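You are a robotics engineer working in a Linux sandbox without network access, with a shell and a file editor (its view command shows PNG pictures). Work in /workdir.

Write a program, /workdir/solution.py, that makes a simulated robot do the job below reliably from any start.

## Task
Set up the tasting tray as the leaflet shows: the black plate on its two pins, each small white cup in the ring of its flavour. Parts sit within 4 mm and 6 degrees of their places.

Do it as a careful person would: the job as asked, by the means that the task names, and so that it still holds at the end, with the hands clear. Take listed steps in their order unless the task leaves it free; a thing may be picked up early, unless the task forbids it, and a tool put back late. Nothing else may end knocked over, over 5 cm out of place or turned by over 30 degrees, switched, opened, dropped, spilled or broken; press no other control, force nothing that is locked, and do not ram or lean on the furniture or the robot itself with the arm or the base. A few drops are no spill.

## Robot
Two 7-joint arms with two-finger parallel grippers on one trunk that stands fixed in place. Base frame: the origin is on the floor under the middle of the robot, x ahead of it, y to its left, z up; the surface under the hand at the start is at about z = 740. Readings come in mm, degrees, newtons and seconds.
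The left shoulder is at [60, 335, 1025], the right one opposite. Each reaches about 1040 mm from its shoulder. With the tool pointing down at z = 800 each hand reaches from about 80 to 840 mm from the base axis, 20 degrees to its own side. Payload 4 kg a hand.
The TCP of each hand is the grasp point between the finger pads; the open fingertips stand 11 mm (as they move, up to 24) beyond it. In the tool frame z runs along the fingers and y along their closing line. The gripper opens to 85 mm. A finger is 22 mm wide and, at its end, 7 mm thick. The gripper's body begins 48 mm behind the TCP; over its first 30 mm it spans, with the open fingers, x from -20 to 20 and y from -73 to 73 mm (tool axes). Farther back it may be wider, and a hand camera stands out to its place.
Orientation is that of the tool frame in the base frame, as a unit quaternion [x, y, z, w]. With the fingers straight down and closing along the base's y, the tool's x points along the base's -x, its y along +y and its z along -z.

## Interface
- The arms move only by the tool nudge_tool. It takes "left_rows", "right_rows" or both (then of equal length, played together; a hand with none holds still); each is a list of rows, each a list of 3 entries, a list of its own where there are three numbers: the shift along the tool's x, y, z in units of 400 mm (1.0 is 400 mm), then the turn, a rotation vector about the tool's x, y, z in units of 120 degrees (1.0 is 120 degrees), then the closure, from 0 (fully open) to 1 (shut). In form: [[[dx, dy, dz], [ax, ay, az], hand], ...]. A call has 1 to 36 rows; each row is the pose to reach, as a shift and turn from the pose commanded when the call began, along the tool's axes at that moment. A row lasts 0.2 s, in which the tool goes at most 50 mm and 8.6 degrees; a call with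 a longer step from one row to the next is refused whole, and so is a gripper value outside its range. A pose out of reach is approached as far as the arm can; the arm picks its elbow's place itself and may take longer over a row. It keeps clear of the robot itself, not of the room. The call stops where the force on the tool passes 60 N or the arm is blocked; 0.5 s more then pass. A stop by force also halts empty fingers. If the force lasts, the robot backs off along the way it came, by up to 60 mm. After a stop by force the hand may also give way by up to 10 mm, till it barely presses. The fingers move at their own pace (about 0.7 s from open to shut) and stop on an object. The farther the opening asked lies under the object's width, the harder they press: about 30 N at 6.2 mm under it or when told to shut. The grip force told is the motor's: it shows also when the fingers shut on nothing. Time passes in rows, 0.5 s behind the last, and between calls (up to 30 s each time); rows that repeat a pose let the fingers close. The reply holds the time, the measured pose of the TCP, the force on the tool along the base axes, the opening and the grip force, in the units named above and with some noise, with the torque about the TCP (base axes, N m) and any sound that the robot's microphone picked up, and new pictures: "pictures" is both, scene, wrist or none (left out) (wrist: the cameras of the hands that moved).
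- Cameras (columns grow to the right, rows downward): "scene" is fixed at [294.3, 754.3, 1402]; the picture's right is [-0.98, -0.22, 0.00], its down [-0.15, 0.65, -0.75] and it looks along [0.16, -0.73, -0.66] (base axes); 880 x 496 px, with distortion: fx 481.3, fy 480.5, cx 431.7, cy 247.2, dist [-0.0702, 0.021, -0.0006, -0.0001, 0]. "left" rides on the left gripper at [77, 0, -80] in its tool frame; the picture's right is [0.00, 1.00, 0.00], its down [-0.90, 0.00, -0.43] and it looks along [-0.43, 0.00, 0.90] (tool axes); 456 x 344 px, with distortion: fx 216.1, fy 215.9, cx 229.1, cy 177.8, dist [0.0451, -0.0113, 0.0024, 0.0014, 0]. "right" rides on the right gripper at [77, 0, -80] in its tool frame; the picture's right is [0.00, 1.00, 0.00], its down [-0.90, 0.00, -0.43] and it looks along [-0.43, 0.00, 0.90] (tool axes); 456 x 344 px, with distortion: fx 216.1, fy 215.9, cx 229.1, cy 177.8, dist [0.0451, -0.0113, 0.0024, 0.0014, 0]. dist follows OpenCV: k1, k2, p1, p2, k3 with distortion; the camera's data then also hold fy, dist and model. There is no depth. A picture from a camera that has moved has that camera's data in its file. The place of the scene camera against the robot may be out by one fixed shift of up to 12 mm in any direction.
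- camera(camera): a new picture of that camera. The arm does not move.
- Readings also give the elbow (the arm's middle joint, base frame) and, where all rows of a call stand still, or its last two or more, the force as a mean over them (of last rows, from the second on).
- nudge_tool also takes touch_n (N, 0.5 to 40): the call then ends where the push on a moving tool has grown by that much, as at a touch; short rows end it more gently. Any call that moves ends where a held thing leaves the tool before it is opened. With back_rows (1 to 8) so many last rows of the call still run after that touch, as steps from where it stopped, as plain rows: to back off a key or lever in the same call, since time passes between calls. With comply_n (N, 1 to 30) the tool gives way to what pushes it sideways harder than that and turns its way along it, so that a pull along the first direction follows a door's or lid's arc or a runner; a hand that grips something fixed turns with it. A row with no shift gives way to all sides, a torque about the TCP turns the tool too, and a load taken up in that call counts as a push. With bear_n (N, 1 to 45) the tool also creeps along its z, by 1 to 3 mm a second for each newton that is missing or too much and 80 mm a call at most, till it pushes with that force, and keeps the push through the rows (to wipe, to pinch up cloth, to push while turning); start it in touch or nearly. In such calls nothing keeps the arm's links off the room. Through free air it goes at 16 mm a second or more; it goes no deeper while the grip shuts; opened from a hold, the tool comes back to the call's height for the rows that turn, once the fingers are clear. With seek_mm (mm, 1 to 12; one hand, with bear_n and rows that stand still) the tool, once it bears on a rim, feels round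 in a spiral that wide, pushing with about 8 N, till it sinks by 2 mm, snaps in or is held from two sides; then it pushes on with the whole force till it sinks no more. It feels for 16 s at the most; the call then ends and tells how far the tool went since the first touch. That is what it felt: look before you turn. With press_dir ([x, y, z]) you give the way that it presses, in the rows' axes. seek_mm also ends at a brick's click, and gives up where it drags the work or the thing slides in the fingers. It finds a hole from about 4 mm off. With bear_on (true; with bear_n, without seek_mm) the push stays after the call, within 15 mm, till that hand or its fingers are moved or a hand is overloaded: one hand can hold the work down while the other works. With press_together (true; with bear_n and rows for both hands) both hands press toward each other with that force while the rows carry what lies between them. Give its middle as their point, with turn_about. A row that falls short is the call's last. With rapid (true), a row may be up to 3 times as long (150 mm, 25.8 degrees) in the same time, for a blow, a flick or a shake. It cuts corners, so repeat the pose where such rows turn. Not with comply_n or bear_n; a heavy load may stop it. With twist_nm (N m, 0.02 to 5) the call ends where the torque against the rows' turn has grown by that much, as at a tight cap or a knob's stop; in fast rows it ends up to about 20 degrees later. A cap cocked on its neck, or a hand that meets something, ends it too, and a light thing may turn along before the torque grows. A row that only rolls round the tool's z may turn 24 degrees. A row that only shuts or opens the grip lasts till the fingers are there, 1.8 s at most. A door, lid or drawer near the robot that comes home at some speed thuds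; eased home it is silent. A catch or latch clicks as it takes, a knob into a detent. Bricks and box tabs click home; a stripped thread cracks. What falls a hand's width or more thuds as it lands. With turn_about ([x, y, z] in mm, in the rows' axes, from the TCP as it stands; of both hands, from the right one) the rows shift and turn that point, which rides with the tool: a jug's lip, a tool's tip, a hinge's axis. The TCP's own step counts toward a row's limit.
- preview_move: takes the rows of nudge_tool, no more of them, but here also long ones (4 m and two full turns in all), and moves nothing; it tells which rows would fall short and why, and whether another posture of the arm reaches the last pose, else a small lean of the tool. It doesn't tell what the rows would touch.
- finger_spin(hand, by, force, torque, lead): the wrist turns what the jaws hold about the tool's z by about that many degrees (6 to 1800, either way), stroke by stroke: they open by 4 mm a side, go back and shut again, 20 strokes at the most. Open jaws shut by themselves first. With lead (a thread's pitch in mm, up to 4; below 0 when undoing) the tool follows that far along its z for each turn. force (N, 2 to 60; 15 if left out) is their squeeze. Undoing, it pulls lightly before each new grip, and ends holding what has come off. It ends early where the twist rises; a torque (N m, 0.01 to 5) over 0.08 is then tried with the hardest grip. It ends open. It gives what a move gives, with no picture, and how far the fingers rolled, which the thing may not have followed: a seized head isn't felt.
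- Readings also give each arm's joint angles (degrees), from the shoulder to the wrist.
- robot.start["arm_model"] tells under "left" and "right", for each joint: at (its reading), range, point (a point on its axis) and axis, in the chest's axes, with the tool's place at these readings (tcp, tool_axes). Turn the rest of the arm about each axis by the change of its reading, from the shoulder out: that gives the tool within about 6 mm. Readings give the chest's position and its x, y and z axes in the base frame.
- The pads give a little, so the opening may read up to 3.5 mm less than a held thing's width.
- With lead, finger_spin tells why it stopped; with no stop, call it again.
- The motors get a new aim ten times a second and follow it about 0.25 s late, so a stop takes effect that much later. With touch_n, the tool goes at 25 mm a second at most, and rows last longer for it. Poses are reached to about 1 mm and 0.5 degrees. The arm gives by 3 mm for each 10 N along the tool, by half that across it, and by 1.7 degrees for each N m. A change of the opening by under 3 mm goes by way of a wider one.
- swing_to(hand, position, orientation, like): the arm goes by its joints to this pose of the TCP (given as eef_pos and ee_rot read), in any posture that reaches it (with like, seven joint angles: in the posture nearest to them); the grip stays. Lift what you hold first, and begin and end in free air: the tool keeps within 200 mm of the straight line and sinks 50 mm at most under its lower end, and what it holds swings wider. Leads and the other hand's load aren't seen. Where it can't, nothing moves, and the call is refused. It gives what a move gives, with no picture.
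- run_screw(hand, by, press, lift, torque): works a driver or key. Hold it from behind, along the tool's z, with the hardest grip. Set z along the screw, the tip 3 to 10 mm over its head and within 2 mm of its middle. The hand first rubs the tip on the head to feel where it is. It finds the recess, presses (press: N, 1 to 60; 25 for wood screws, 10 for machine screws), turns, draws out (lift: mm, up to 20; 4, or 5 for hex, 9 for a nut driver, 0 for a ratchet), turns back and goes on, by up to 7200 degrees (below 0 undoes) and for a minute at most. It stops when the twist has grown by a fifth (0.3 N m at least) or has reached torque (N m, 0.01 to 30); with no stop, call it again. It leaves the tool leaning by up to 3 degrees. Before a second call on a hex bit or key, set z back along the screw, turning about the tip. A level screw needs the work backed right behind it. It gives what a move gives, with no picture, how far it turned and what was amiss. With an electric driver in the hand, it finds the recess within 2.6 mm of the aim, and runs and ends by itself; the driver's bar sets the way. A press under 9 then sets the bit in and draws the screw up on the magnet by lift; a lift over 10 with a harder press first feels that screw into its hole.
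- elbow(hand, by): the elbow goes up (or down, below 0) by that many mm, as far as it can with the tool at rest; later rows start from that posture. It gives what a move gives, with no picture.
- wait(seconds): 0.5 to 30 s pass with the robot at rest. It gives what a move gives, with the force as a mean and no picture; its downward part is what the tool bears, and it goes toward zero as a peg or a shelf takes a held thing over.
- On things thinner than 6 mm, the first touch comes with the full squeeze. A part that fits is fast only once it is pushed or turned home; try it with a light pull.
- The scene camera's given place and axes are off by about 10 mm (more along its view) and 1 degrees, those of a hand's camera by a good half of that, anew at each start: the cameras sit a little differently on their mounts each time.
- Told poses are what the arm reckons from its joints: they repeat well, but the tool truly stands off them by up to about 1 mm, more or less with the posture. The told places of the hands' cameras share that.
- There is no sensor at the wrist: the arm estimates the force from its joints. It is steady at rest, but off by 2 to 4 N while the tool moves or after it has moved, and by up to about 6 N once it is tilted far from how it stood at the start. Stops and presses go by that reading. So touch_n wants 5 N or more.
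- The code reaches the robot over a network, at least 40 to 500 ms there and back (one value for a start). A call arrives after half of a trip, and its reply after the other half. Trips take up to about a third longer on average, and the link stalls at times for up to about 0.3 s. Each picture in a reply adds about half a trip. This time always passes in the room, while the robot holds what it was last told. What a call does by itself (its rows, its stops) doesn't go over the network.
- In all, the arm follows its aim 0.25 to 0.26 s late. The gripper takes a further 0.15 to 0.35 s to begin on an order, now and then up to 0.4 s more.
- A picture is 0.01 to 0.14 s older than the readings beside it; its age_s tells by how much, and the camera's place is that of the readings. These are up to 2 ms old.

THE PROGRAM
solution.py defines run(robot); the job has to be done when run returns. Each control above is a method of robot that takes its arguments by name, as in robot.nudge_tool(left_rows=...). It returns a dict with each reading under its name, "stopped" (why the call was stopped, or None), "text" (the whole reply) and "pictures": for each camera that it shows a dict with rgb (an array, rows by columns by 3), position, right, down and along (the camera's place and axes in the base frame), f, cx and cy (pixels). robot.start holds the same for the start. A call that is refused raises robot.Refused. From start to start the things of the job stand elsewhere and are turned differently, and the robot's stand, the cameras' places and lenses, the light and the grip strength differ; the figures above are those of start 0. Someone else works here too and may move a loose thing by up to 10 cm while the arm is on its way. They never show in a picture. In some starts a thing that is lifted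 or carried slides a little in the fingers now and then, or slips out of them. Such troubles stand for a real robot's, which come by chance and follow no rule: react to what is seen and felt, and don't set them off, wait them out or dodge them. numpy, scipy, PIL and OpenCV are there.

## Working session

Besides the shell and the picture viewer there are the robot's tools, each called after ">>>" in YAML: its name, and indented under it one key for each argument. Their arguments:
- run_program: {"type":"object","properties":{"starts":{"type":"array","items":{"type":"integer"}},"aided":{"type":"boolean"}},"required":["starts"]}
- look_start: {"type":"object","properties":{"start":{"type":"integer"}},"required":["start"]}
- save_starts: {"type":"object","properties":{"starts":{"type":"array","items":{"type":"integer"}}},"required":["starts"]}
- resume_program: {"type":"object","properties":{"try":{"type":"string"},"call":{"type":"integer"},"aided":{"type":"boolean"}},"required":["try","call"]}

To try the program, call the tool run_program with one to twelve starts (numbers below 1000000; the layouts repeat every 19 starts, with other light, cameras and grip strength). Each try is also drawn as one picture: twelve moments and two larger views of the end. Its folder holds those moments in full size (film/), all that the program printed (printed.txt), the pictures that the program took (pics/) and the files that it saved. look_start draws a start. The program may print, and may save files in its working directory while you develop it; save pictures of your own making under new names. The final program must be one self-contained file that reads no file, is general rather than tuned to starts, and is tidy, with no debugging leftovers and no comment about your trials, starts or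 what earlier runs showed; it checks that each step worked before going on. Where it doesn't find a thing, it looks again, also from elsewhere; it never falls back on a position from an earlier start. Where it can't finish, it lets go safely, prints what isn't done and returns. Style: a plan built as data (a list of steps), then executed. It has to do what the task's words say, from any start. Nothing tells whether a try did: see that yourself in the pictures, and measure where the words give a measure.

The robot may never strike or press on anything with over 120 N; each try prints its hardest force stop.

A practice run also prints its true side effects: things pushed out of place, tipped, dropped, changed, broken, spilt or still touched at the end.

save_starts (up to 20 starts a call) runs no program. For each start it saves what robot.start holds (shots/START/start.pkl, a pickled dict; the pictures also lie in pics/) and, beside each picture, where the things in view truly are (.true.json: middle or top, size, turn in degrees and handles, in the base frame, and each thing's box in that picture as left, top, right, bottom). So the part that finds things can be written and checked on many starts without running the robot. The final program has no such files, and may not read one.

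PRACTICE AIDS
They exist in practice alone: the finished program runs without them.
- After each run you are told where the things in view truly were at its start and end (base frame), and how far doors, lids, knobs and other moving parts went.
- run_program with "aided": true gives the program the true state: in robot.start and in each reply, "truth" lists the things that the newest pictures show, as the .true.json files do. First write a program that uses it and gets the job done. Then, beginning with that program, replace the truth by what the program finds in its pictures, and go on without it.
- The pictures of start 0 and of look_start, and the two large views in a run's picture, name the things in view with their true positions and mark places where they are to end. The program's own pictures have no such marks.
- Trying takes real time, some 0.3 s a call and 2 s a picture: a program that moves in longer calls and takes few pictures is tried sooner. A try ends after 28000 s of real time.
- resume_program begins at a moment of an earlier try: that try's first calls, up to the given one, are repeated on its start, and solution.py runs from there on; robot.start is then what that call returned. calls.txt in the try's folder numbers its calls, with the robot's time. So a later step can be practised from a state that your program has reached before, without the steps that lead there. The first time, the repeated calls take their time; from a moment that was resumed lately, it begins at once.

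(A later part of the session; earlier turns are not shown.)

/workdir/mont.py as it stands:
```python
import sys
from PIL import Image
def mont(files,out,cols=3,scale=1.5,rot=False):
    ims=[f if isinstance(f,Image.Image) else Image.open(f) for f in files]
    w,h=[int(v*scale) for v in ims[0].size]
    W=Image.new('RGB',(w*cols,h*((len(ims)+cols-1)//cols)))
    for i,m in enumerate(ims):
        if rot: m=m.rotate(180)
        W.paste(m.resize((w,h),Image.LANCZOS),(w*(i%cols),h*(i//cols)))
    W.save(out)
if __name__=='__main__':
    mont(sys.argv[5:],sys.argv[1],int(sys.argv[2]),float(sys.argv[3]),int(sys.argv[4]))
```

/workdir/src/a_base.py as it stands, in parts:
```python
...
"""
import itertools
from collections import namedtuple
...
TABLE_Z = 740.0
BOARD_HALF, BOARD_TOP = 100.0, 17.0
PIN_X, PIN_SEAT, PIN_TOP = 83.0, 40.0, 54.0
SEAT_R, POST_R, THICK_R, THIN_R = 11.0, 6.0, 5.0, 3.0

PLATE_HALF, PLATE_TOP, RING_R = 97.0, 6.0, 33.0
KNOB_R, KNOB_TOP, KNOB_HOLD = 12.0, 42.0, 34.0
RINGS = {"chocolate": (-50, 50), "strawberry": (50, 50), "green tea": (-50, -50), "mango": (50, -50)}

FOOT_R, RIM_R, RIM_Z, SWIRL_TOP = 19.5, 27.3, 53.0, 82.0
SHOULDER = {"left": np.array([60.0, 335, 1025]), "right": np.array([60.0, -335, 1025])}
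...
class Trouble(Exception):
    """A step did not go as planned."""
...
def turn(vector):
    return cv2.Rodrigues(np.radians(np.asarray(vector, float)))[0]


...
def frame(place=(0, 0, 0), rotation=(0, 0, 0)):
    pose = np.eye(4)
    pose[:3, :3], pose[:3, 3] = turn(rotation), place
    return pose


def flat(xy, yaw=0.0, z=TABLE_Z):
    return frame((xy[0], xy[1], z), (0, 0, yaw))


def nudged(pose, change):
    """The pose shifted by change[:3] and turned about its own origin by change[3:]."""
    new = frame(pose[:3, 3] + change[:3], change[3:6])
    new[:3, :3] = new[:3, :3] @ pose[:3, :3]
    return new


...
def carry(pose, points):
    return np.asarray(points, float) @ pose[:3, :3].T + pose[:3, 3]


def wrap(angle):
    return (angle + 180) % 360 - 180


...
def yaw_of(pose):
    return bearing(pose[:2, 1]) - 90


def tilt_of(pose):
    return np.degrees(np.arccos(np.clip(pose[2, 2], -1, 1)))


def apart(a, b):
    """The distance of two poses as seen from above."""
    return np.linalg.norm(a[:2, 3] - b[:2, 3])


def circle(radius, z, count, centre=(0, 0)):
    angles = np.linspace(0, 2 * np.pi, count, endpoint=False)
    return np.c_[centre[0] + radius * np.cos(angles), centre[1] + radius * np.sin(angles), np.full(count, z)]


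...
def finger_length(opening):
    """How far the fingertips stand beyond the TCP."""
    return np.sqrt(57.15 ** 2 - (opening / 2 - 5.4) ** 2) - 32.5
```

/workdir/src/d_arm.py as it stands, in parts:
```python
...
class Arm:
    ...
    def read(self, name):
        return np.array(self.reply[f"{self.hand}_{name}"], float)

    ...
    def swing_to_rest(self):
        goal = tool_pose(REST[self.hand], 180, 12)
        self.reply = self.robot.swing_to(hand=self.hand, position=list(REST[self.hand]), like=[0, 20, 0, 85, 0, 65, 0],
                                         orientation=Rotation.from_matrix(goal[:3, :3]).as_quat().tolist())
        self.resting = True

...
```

View /workdir/pics/m.png

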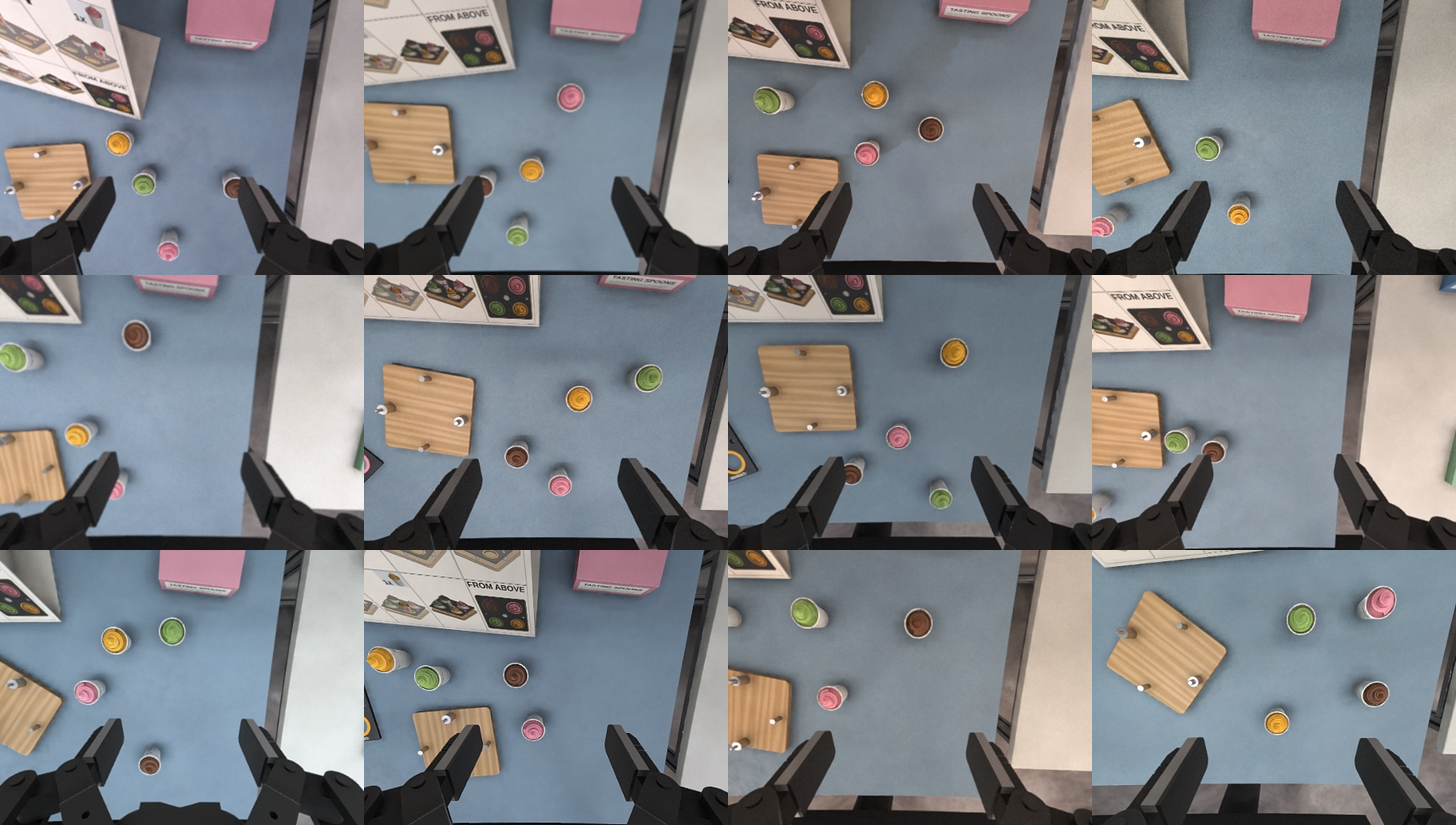

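```bash
cd /workdir && cat > src/b_view.py <<'E'
# ---------------------------------------------------------------- pictures

# Ranges of hue and saturation, in logarithmic colour ratios after the white balance.
COLOURS = {"strawberry": (-10, 35, 0.2, 9), "chocolate": (-47, -10, 0.15, 9), "wood": (-70, -47, 0.15, 0.55),
           "mango": (-88, -62, 0.5, 9), "green tea": (-130, -90, 0.2, 9), "table": (105, 195, 0.07, 9),
           "grey": (-160, 200, 0, 0.1)}
# Mixes of red, green and blue in which a thing is brighter than what lies around it.
CONTRAST = {"strawberry": (1.5, -0.8, 0), "chocolate": (2.5, -0.7, -1.3), "mango": (1.2, 0, -0.6),
            "green tea": (0, 1.6, -0.8), "wood": (1.2, 0, -1.2)}
TABLE_TINT = np.exp([-0.13, 0.0, 0.04])
PLAN_FROM, PLAN_SIZE, PLAN_CELL = np.array([150, -700]), (300, 540), 3.0


class Lens:
    """What is learnt about a hand camera: its colour cast and how it truly sits on its mount."""

    def __init__(self):
        self.white = None
        self.mount = np.zeros(6)
        self.calibrated = False


class View:
    """One picture of a hand camera. The first one of each camera has to show mostly table."""

    def __init__(self, shot, lens, tool, opening):
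        self.lens = lens
        self.told = frame(shot["position"])
        self.told[:3, :3] = Rotation.from_matrix(np.c_[shot["right"], shot["down"], shot["along"]]).as_matrix()
        self.focal = np.array([shot["f"], shot.get("fy", shot["f"])])
        self.centre = np.array([shot["cx"], shot["cy"]])
        self.distortion = np.array(shot.get("dist", [0] * 5), float)
        rgb = np.asarray(shot["rgb"], np.float32)
        if lens.white is None:
            lens.white = np.median(rgb[20:220, 80:380].reshape(-1, 3), axis=0) / TABLE_TINT
        self.rgb = cv2.GaussianBlur(rgb / lens.white.astype(np.float32), (0, 0), 0.6)
        self.free = self.beside_fingers(tool, opening)
        red, green, blue = np.log(cv2.GaussianBlur(self.rgb, (0, 0), 0.7) + 0.04).transpose(2, 0, 1)
        self.hue = (np.degrees(np.arctan2(blue - green, red - green)) + 160) % 360 - 160
        self.saturation = np.hypot(blue - green, red - green)

    def beside_fingers(self, tool, opening):
        free = np.ones(self.rgb.shape[:2], np.uint8)
        inner, tip = opening / 2, finger_length(opening)
        pad = itertools.product((-13, 14), (inner + 0.5, inner + 13), (tip + 3, tip - 40))
        link = [(x, y, z) for x in (-16, 19) for y, z in
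                ((inner + 2, tip - 38), (inner + 19, tip - 22), (inner + 40, tip - 50), (inner, -65), (75, -65))]
        for part, side in itertools.product((list(pad), link), (1, -1)):
            self.paint(free, carry(tool, np.array(part) * (1, side, 1)), 0, bent=False)
        return free > 0

    def camera(self, mount=None):
        mount = self.lens.mount if mount is None else mount
        return self.told @ frame(mount[:3], mount[3:])

    def project(self, points, mount=None, bent=True):
        camera = self.camera(mount)
        local = (points - camera[:3, 3]) @ camera[:3, :3]
        x, y = np.moveaxis(local[..., :2] / np.maximum(local[..., 2:], 1), -1, 0)
        k1, k2, p1, p2, k3 = self.distortion * bent
        r2 = np.minimum(x * x + y * y, 2.5)
        scale = 1 + r2 * (k1 + r2 * (k2 + r2 * k3)) + np.clip(2 * (p1 * y + p2 * x), -0.1, 0.1)
        return np.stack([x * scale + p2 * r2, y * scale + p1 * r2], axis=-1) * self.focal + self.centre

    def at_height(self, pixel, z):
        """The point at that height which the pixel shows."""
        plain = ((np.asarray(pixel) - self.centre) / self.focal).reshape(1, 1, 2)
        camera = self.camera()
        ray = camera[:3, :3] @ np.r_[cv2.undistortPoints(plain, np.eye(3), self.distortion).ravel(), 1]
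        return camera[:3, 3] + ray * (z - camera[2, 3]) / min(ray[2], -0.05)

    def paint(self, image, points, value, bent=True):
        corners = np.round(np.clip(self.project(points, bent=bent), -3000, 3000)).astype(np.int32)
        cv2.fillConvexPoly(image, cv2.convexHull(corners), value)

    def coloured(self, name):
        low, high, pale, deep = COLOURS[name]
        return self.free & (low <= self.hue) & (self.hue < high) & (pale <= self.saturation) & (self.saturation < deep)

    def contrast(self, name):
        return self.rgb.min(axis=2) if name == "white" else self.rgb @ np.float32(CONTRAST[name])

    def from_above(self, image, z):
        """The image laid out on the plan of the table, as if all in it were at that height."""
        xy = PLAN_FROM + PLAN_CELL * np.moveaxis(np.indices(PLAN_SIZE), 0, -1)
        return sample(image, self.project(np.dstack([xy, np.full(PLAN_SIZE, z)])))


def sample(image, pixels):
    return cv2.remap(image.astype(np.float32), pixels.astype(np.float32), None, cv2.INTER_LINEAR)


# ---------------------------------------------------------------- fitting parts to pictures

# A convex piece of a part, whose outline shows as a step in that contrast, or as a bright line.
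Piece = namedtuple("Piece", "points contrast line", defaults=[False])
Fit = namedtuple("Fit", "pose support length")


def slab(half, corner, top):
    middles = itertools.product((corner - half, half - corner), repeat=2)
    return np.vstack([circle(corner, z, 16, middle) for middle in middles for z in (0, top)])


BOARD = [Piece(slab(BOARD_HALF, 10, BOARD_TOP), "wood")]
PLATE = [Piece(circle(RING_R, PLATE_TOP, 72, middle), flavour) for flavour, middle in RINGS.items()]
RIM = Piece(circle(RIM_R, RIM_Z, 60), "white", True)
WALL = Piece(np.vstack([circle(FOOT_R, 0, 36), circle(RIM_R, RIM_Z, 36)]), "white")
SWIRL = np.vstack([circle(23, RIM_Z, 24), circle(16, RIM_Z + 12, 16), [(0, 0, SWIRL_TOP)]])

# How far a fit may take a part from its first guess: shifts along, then turns about x, y and z.
ON_LEVEL = (30, 30, 0.01, 0.01, 0.01, 15)
ANY_WAY = (30, 30, 20, 10, 10, 15)


def outline(view, pose, piece):
    """Points about 3 pixels apart on the piece's outline, their pixels and the outward normals."""
    pixels = np.clip(view.project(carry(pose, piece.points)), -600, 1100)
    hull = cv2.convexHull(pixels.astype(np.float32), returnPoints=False).ravel()
    hull = np.r_[hull, hull[0]]
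    along = np.r_[0, np.cumsum(np.linalg.norm(np.diff(pixels[hull], axis=0), axis=1))]
    marks = np.arange(0, along[-1] + 1e-6, 3.0)
    points, ahead = (np.column_stack([np.interp(marks + more, along, axis) for axis in piece.points[hull].T])
                     for more in (0, 0.3))
    pixels = view.project(carry(pose, points))
    normals = (view.project(carry(pose, ahead)) - pixels) @ [[0, -1], [1, 0]]
    return points, pixels, normals / (np.linalg.norm(normals, axis=1, keepdims=True) + 1e-9)


def edges_near(view, pose, piece, span):
    """Finds the piece's outline in the picture, up to span pixels from where the pose puts it."""
    points, pixels, normals = outline(view, pose, piece)
    offsets = np.arange(-span - 3, span + 3.1, 0.5)
    across = pixels[:, None] + offsets[:, None] * normals[:, None]
    seen = sample(view.free, across)[:, np.abs(offsets) <= 3].min(axis=1) > 0.99
    profile = sample(view.contrast(piece.contrast), across)
    if piece.line:
        strength = np.minimum(profile - np.roll(profile, 5, axis=1), profile - np.roll(profile, -5, axis=1))
        peak = -ndimage.gaussian_filter1d(profile, 2, axis=1, order=2)
    else:
        strength = np.roll(profile, 3, axis=1) - np.roll(profile, -3, axis=1)
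        peak = -ndimage.gaussian_filter1d(profile, 1.5, axis=1, order=1)
    usable = ndimage.minimum_filter1d(sample(view.free, across), 7, axis=1) > 0.99
    best = 6 + np.argmax((peak * usable * (1 - 0.4 * (offsets / span) ** 2))[:, 6:-6], axis=1)
    rows = np.arange(len(best))
    before, top, after = (peak[rows, best + step] for step in (-1, 0, 1))
    shift = offsets[best] + 0.5 * np.clip((after - before) / np.maximum(2 * (2 * top - before - after), 1e-9), -1, 1)
    weight = np.clip(strength[rows, best] / (0.04 if piece.line else 0.08) - 0.3, 0, 1)
    return points[seen], (pixels + shift[:, None] * normals)[seen], normals[seen], weight[seen]


def fit(views, pieces, guess, leeway, spans=(9, 6, 4, 2.5, 2), with_mount=False):
    """Fits the pose of a part to its outlines; support is the share of them that the pictures bear out.

    With with_mount, the camera's true place on its mount is fitted too and kept if the fit is good.
    """
    lens = views[0].lens
    spread = np.r_[leeway, 0.3, [6.0] * 3 + [0.8] * 3][:13 if with_mount else 7]
    state = np.r_[np.zeros(7), lens.mount][:len(spread)]

    def misses(state, found):
        pose, mount = nudged(guess, state), state[7:] if with_mount else None
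        return np.concatenate([((view.project(carry(pose, points), mount) - pixels) * normals).sum(axis=1)
                               + state[6] * (not piece.line) for view, piece, (points, pixels, normals, _) in found])

    before = lens.mount
    for span in spans:
        found = [(view, piece, edges_near(view, nudged(guess, state), piece, span)) for view in views for piece in pieces]
        weight = np.concatenate([edges[3] for _, _, edges in found])
        if weight.sum() < 8:
            lens.mount = before
            return Fit(guess, 0.0, 0)
        miss = misses(state, found)
        slope = np.column_stack([(misses(state + step, found) - miss) / 0.01 for step in 0.01 * np.eye(len(state))])
        change = np.zeros(len(state))
        for scale in span * np.array([0.6, 0.4, 0.25, 0.2]):
            trust = weight / (1 + ((miss + slope @ change) / scale) ** 2) ** 2
            change = -np.linalg.solve(slope.T @ (slope * trust[:, None]) + np.diag(spread ** -2.0),
                                      slope.T @ (trust * miss) + state / spread ** 2)
        state = state + change
        lens.mount = state[7:] if with_mount else before
    agree = weight * (np.abs(misses(state, found)) < 1.2)
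    if with_mount and agree.mean() < 0.8:
        lens.mount = before
    elif with_mount:
        lens.calibrated = True
    return Fit(nudged(guess, state), agree.mean(), 3 * agree.sum())


E
cat > dev.py <<'E'
import pickle,glob,os
for f in sorted(glob.glob('/workdir/src/[a-y]_*.py')): exec(compile(open(f).read(),f,'exec'))
from PIL import Image
from mont import mont
np.set_printoptions(precision=2,suppress=True,linewidth=200)
NAMES={'board':'wooden tasting board','plate':'black ring plate',**{k:'small white %s cup'%k for k in RINGS}}
def tool_of(l):
    r,h=l['read'],l['hand']; return frame(r[h+'_eef_pos'],Rotation.from_quat(r[h+'_ee_rot']).as_rotvec(degrees=True))
def load(d):
    L=pickle.load(open(d+'/log.pkl','rb')); lens={h:Lens() for h in SHOULDER}
    for l in L: l['view']=View(l['pic'],lens[l['hand']],tool_of(l),l['read'][l['hand']+'_opening'])
    return L
def true(l,k):
    t=l['truth'][NAMES[k]]; return flat(t['centre'],t['yaw'],t['foot_top_z'][0])
def draw(v,items=(),scale=1,mask=True):
    im=np.clip(v.rgb*140,0,255).astype(np.uint8)
    if mask: im[~v.free,0]+=60
    im=cv2.resize(im,None,fx=scale,fy=scale,interpolation=cv2.INTER_CUBIC)
    for pose,pieces in items:
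        for p in pieces:
            for q in outline(v,pose,p)[1]:
                x,y=np.round((q+.5)*scale-.5).astype(int)
                if 0<=x<im.shape[1] and 0<=y<im.shape[0]: im[y,x]=(255,0,0)
    return im
E
cat > t.py <<'E'
from dev import *
import time
for d in sorted(glob.glob('runs/018_*')):
    L=load(d); P=[l for l in L if l['tag']=='plate']; B=[l for l in L if l['tag'] in('board','pins')]
    t=time.time(); f=fit([l['view'] for l in P],PLATE,true(P[-1],'plate'),ON_LEVEL,spans=(14,10,7,4,2.5,2),with_mount=True)
    def e(f,l,k): T=true(l,k); return np.r_[f.pose[:2,3]-T[:2,3],wrap(yaw_of(f.pose)-yaw_of(T))]
    print(d[-3:],'%.2f %.1fs'%(f.support,time.time()-t),P[0]['view'].lens.mount,e(f,P[-1],'plate'),end=' | ')
    g=fit([l['view'] for l in B[1:3]],BOARD,true(B[-1],'board'),(30,30,5,.01,.01,15))
    E=np.array([e(fit([l['view']],BOARD,true(l,'board'),ON_LEVEL),l,'board') for l in B])
    print('%.2f z%.1f'%(g.support,g.pose[2,3]),E.mean(0),E.std(0))
E
python3 t.py
```

```text
100 1.00 0.2s [4.18 3.28 7.51 0.3  0.01 0.07] [-0.47  0.98  0.31] | 0.96 z737.9 [-0.61  1.13 -0.17] [0.28 0.18 0.02]
101 1.00 0.2s [-7.99  4.34  4.24  0.3  -0.39 -0.12] [ 0.68 -0.62  0.12] | 0.95 z737.8 [ 0.61 -0.76  0.07] [0.37 0.2  0.05]
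102 1.00 0.2s [ 5.61 -1.05  3.63 -0.69  0.31 -0.07] [ 0.66 -0.09  0.03] | 0.95 z738.7 [ 0.46 -0.68 -0.35] [0.24 0.22 0.04]
103 1.00 0.2s [-0.95 -0.47 -5.41  0.25  0.28  0.31] [-0.55  0.31  0.12] | 0.95 z736.8 [-1.09  0.64 -0.19] [0.23 0.19 0.03]
104 1.00 0.2s [-2.66 -1.78  0.88 -0.1  -0.58 -0.14] [ 1.94 -1.31  0.33] | 0.96 z738.2 [ 1.81 -1.38 -0.33] [0.21 0.6  0.02]
105 1.00 0.2s [ 1.96 -4.55  2.2   0.07  0.05 -0.12] [-0.77  0.36 -0.42] | 0.96 z738.5 [-0.85  0.16 -0.47] [0.27 0.28 0.04]
106 1.00 0.2s [ 0.11  1.15 -6.91  0.12  0.28  0.17] [ 0.5  -1.24  0.54] | 0.95 z738.2 [ 0.25 -0.68  0.18] [0.28 0.18 0.04]
107 1.00 0.2s [-0.18 -0.76 15.85  0.19  0.24 -0.27] [0.45 1.98 0.37] | 0.00 z740.0 [1.14 1.63 0.28] [0.6  0.28 0.03]
109 1.00 0.2s [-2.09 -3.62 -0.34  0.04 -0.42 -0.13] [-0.17 -0.34 -0.36] | 0.96 z737.5 [-0.39  0.03  0.4 ] [0.19 0.32 0.05]
110 1.00 0.2s [-1.32 -2.61 -0.88 -0.24 -0.39 -0.12] [ 0.99 -0.54 -0.17] | 0.96 z737.6 [ 0.58 -0.05 -0.43] [0.25 0.32 0.05]
116 1.00 0.2s [-1.49 -0.74 -9.49  0.16 -0.02  0.1 ] [1.01 0.64 0.11] | 0.95 z737.8 [ 0.19 -0.01 -0.61] [0.38 0.44 0.05]
118 1.00 0.2s [ -5.29   2.69 -13.68  -0.08   0.31  -1.15] [0.34 1.45 0.27] | 0.95 z738.4 [0.66 0.09 0.38] [0.35 0.1  0.05]
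```

```bash
cd /workdir && cat > t.py <<'E'
from dev import *
ims=[]; S=[]
for d in sorted(glob.glob('runs/018_*')):
    L=load(d); P=[l for l in L if l['tag']=='plate']; B=[l for l in L if l['tag'] in('board','pins')]
    fit([l['view'] for l in P],PLATE,true(P[-1],'plate'),ON_LEVEL,spans=(14,10,7,4,2.5,2),with_mount=True)
    g=fit([l['view'] for l in B[3:]],BOARD,true(B[-1],'board'),ON_LEVEL)
    S.append([[fit([l['view']],[Piece(slab(h,10,17),'wood')],true(l,'board'),(30,30,9,.01,.01,15)).pose[2,3] for l in (L[[x['tag']=='over' and x['hand']=='left' for x in L].index(True)],B[2],B[3])] for h in (100,99)])
    if d[-3:] in('100','101','104','110'):
        for l in (B[2],B[3],B[4],B[5]):
            for s,r in((1,THICK_R),(-1,THIN_R)):
                v=l['view']; c=(s*PIN_X,0)
                im=draw(v,[(g.pose,[Piece(circle(SEAT_R,PIN_SEAT,40,c),0),Piece(circle(r,PIN_TOP,40,c),0)])],4)
                x,y=(v.project(carry(g.pose,[*c,42]))*4).astype(int); ims.append(Image.fromarray(im).crop((x-100,y-100,x+100,y+100)))
print(np.median(S,0))
mont(ims,'pics/m.png',8,1)
E
python3 t.py
```

```text
[[736.5  737.95 738.16]
 [740.45 740.28 740.12]]
```

View /workdir/pics/m.png

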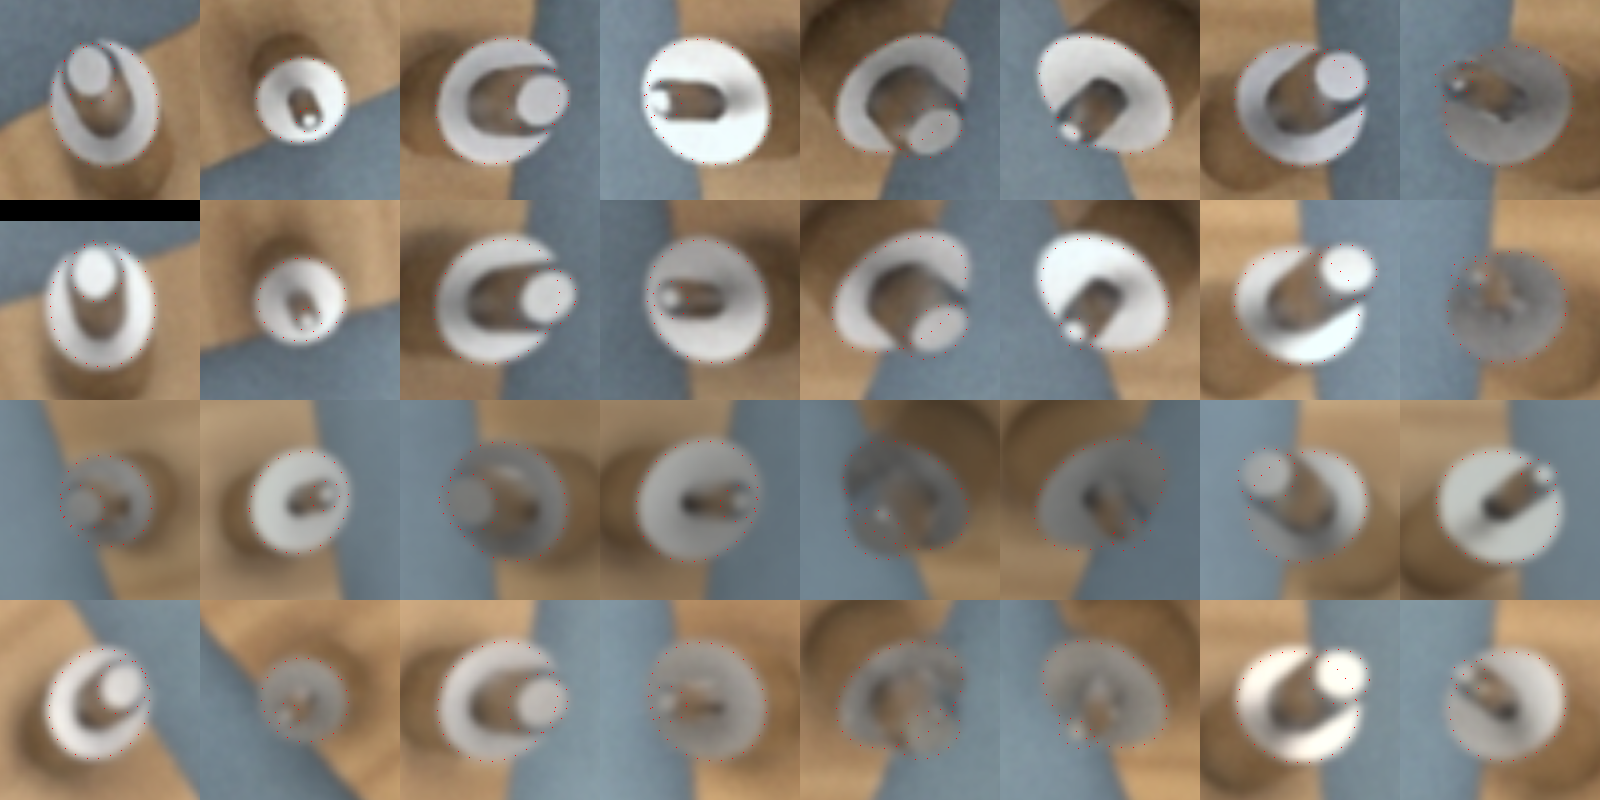

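```bash
cd /workdir && python3 - <<'E'
s=open('src/a_base.py').read()
s=s.replace("SEAT_R, POST_R, THICK_R, THIN_R = 11.0, 6.0, 5.0, 3.0","SEAT_R, THICK_R = 11.0, 6.0").replace("import itertools","import copy\nimport itertools").replace("PLATE_HALF, PLATE_TOP, RING_R = 97.0, 6.0, 33.0","PLATE_HALF, PLATE_TOP, RING_R, HOLE_R = 97.0, 6.0, 33.0, 25.0")
open('src/a_base.py','w').write(s)
s=open('src/b_view.py').read()
s=s.replace('''def slab(half, corner, top):
    middles = itertools.product((corner - half, half - corner), repeat=2)
    return np.vstack([circle(corner, z, 16, middle) for middle in middles for z in (0, top)])


BOARD = [Piece(slab(BOARD_HALF, 10, BOARD_TOP), "wood")]''','''def slab(half, top):
    """A square slab with round corners and a small bevel."""
    middles = itertools.product((10 - half, half - 10), repeat=2)
    return np.vstack([circle(radius, z, 16, middle) for middle in middles for radius, z in ((10, 0), (9, top))])


BOARD = [Piece(slab(BOARD_HALF, BOARD_TOP), "wood")]''')
s=s.replace('''    def coloured(self, name):''','''    def behind(self, solids, holes=()):
        """The same view, less what these convex things hide."""
        hidden = np.zeros(self.free.shape, np.uint8)
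        for points, value in [(solid, 1) for solid in solids] + [(hole, 0) for hole in holes]:
            self.paint(hidden, points, value)
        view = copy.copy(self)
        view.free = self.free & (hidden == 0)
        return view

    def coloured(self, name):''')
s=s.replace("\n# How far a fit may","CUP = np.vstack([WALL.points, SWIRL])\n\n# How far a fit may")
open('src/b_view.py','w').write(s)
E
cat > src/c_find.py <<'E'
# ---------------------------------------------------------------- finding parts

def best_of(fits, support, length):
    good = [one for one in fits if one.support > support and one.length > length]
    return max(good, key=lambda one: one.support ** 3 * one.length, default=None)


def find_board(view):
    """The board, up to a quarter turn."""
    plan = view.from_above(1.0 * view.coloured("wood") - view.coloured("table"), TABLE_Z + BOARD_TOP)
    xy = PLAN_CELL * (np.moveaxis(np.indices((111, 111)), 0, -1) - 55)
    guesses = []
    for yaw in range(0, 90, 5):
        out = np.abs(xy @ flat((0, 0), yaw)[:2, :2]).max(axis=2) - BOARD_HALF
        match = cv2.filter2D(plan, -1, np.float32((out < 0) + 1.0 * (np.abs(out + 8) < 8) - (np.abs(out - 8) < 8)),
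                             borderType=cv2.BORDER_CONSTANT)
        cell = np.unravel_index(match.argmax(), match.shape)
        guesses.append((match.max(), yaw, PLAN_FROM + PLAN_CELL * np.array(cell)))
    _, yaw, place = max(guesses, key=lambda guess: guess[0])
    return best_of([fit([view], BOARD, flat(place, yaw), ON_LEVEL)], 0.7, 200)


def facing_thick_pin(views, board):
    """The board's pose with x toward its thick pin. The seats are grey; a pin's side mirrors the wood."""
    seats, pins = np.zeros(4), np.zeros(4)
    poses = [board @ frame(rotation=(0, 0, 90 * quarter)) for quarter in range(4)]
    seat = circle(SEAT_R - 2.5, PIN_SEAT, 24, (PIN_X, 0))
    pin = np.vstack([circle(THICK_R - 1.5, PIN_SEAT + z, 24, (PIN_X, 0)) for z in (0, 2, 4)])
    for view in views:
        if any(sample(view.free, view.project(carry(pose, seat))[None]).min() < 1 for pose in poses):
            continue
        for quarter, pose in enumerate(poses):
            on_seat, on_pin = (np.log(sample(view.rgb, view.project(carry(pose, spot))[None])[0] + 0.04)
                               for spot in (seat, pin))
            seats[quarter] += np.mean(np.abs(on_seat[:, 0] - on_seat[:, 2]))
            red, _, blue = on_pin.mean(axis=0) - np.median(on_seat, axis=0)
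            pins[quarter] += 3 * (red - blue) - blue
    if not seats.any():
        raise Trouble("the pins of the board are not in view")
    first = int(np.argmin(seats[:2] + seats[2:]))
    return poses[first if pins[first] > pins[first + 2] else first + 2]


def find_plate(view):
    radius = PLAN_CELL * np.hypot(*(np.indices((33, 33)) - 16))
    ring, around = np.abs(radius - (RING_R + HOLE_R) / 2) < 6, np.abs(radius - RING_R - 10) < 4
    kernel = np.float32(ring / ring.sum() - around / around.sum())
    fits = []
    for z in TABLE_Z + np.array([0, 0.5, 1]) * PIN_SEAT:
        rings = {flavour: cv2.filter2D(view.from_above(view.coloured(flavour), z + PLATE_TOP), -1, kernel)
                 for flavour in RINGS}
        guesses = []
        for yaw in range(0, 360, 5):
            steps = {name: np.round(flat((0, 0), yaw)[:2, :2] @ xy / PLAN_CELL).astype(int) for name, xy in RINGS.items()}
            match = sum(np.roll(rings[flavour], -step, axis=(0, 1)) for flavour, step in steps.items())
            guesses.append((match.max(), yaw, np.unravel_index(match.argmax(), match.shape)))
        score, yaw, cell = max(guesses)
        if score > 0.7:
            fits.append(fit([view], PLATE, flat(PLAN_FROM + PLAN_CELL * np.array(cell), yaw, z), ANY_WAY))
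    return best_of(fits, 0.45, 200)


def likeness(view, flavour, cup):
    """From 0 to 1: how well the colours in the picture agree with a cup of that flavour in that pose."""
    labels = np.zeros(view.free.shape, np.uint8)
    layers = [(WALL.points, 2), (SWIRL, 3)]
    from_below = carry(np.linalg.inv(cup), view.camera()[:3, 3])[2] < RIM_Z
    for points, label in [(1.5 * SWIRL - (0, 0, 0.5 * RIM_Z), 1)] + (layers[::-1] if from_below else layers):
        view.paint(labels, carry(cup, points), label)
    counts, tinted, grey = (np.bincount(labels[where], minlength=4)
                            for where in (view.free, view.coloured(flavour), view.coloured("grey")))
    return tinted[3] / (counts[3] + tinted[1] / 2 + tinted[2] + 20) * (0.6 + 0.4 * grey[2] / (counts[2] + 1))


def lying(swirl, heading):
    """The pose of a cup that lies on its side, with the middle of its swirl at that place."""
    return flat(swirl, heading, swirl[2]) @ frame(rotation=(0, 81, 0)) @ frame((0, 0, -RIM_Z - 10))


def find_cup(view, flavour, floors=(TABLE_Z,)):
    """The cup of that flavour, standing or lying at one of these heights."""
    tinted = cv2.morphologyEx(view.coloured(flavour).astype(np.uint8), cv2.MORPH_OPEN, np.ones((5, 5), np.uint8))
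    _, _, blobs, middles = cv2.connectedComponentsWithStats(tinted)
    largest = 1 + np.argsort(-blobs[1:, cv2.CC_STAT_AREA])[:5]
    guesses = []
    for middle, floor in itertools.product(middles[largest], floors):
        guesses.append(flat(view.at_height(middle, floor + RIM_Z + 3), 0, floor))
        guesses.append(max((lying(view.at_height(middle, floor + RIM_R + 3), heading) for heading in range(0, 360, 20)),
                           key=lambda cup: likeness(view, flavour, cup)))
    fits = []
    for guess in guesses:
        if likeness(view, flavour, guess) > 0.25:
            one = fit([view], [RIM] if tilt_of(guess) < 45 else [WALL], guess, ON_LEVEL, spans=(6, 4, 3, 2))
            fits.append(one._replace(support=one.support * likeness(view, flavour, one.pose)))
    return best_of(fits, 0.35, 40)


E
cat > t.py <<'E'
from dev import *
import time
st={}
for d in sorted(glob.glob('runs/018_*')):
    L=load(d); P=[l for l in L if l['tag']=='plate']; B=[l for l in L if l['tag'] in('board','pins')]
    o=[]
    for k in NAMES:
        s=''
        for l in L[:4]:
            t=time.time(); v=l['view']; f=find_board(v) if k=='board' else find_plate(v) if k=='plate' else find_cup(v,k); st.setdefault(k,[]).append(time.time()-t)
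            if f is None: s+='.'; continue
            e=apart(f.pose,true(L[3],k)); ok=e<20 and tilt_of(f.pose)<10
            s+=str(min(9,int(f.support*10))) if ok else '[X%.2f,%d,%d]'%(f.support,e,tilt_of(f.pose))
        o.append(s)
    fit([l['view'] for l in P],PLATE,true(P[-1],'plate'),ON_LEVEL,spans=(14,10,7,4,2.5,2),with_mount=True)
    s=''
    for l in B:
        f=find_board(l['view'])
        try: s+='.' if f is None else 'k' if abs(wrap(yaw_of(facing_thick_pin([l['view']],f.pose))-yaw_of(true(l,'board'))))<3 else 'X'
        except Trouble: s+='-'
    print(d[-3:],*o,s)
print({k:round(np.mean(v),2) for k,v in st.items()})
E
python3 t.py
```

```text
100 9... .... 857. 77.6 66.. 77.. kkk--k
101 989. .... [X0.83,60,0].6. .6.5 666. 565. kkk--k
102 7..8 .... 7767 6776 .6.. 75.6 kkk--k
103 99.9 ...[X0.51,548,0] 8.6. .... 6675 6776 kkk--k
104 9... .... .87. 7..6 .7.. 77.. kkk--k
105 989. .... 66.. 564. 76.. 65.. kkk--k
106 99.9 .... 7867 6675 67.5 .6.. kkk--k
107 9.9. [X0.54,562,1].[X0.51,582,0]. 8878 8.76 676. .... k-k---
109 ...9 .... 88.. 77.. .6.. .7.. kkk--k
110 7..7 .... 776. 6676 77.. .6.. kkk--k
116 9..9 .... .6.. 56.. .6.. .... kkk--X
118 99.. .... 33.. .... .... .35. kkk--k
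{'board': np.float64(0.37), 'plate': np.float64(0.52), 'chocolate': np.float64(0.15), 'strawberry': np.float64(0.17), 'green tea': np.float64(0.12), 'mango': np.float64(0.1)}
```

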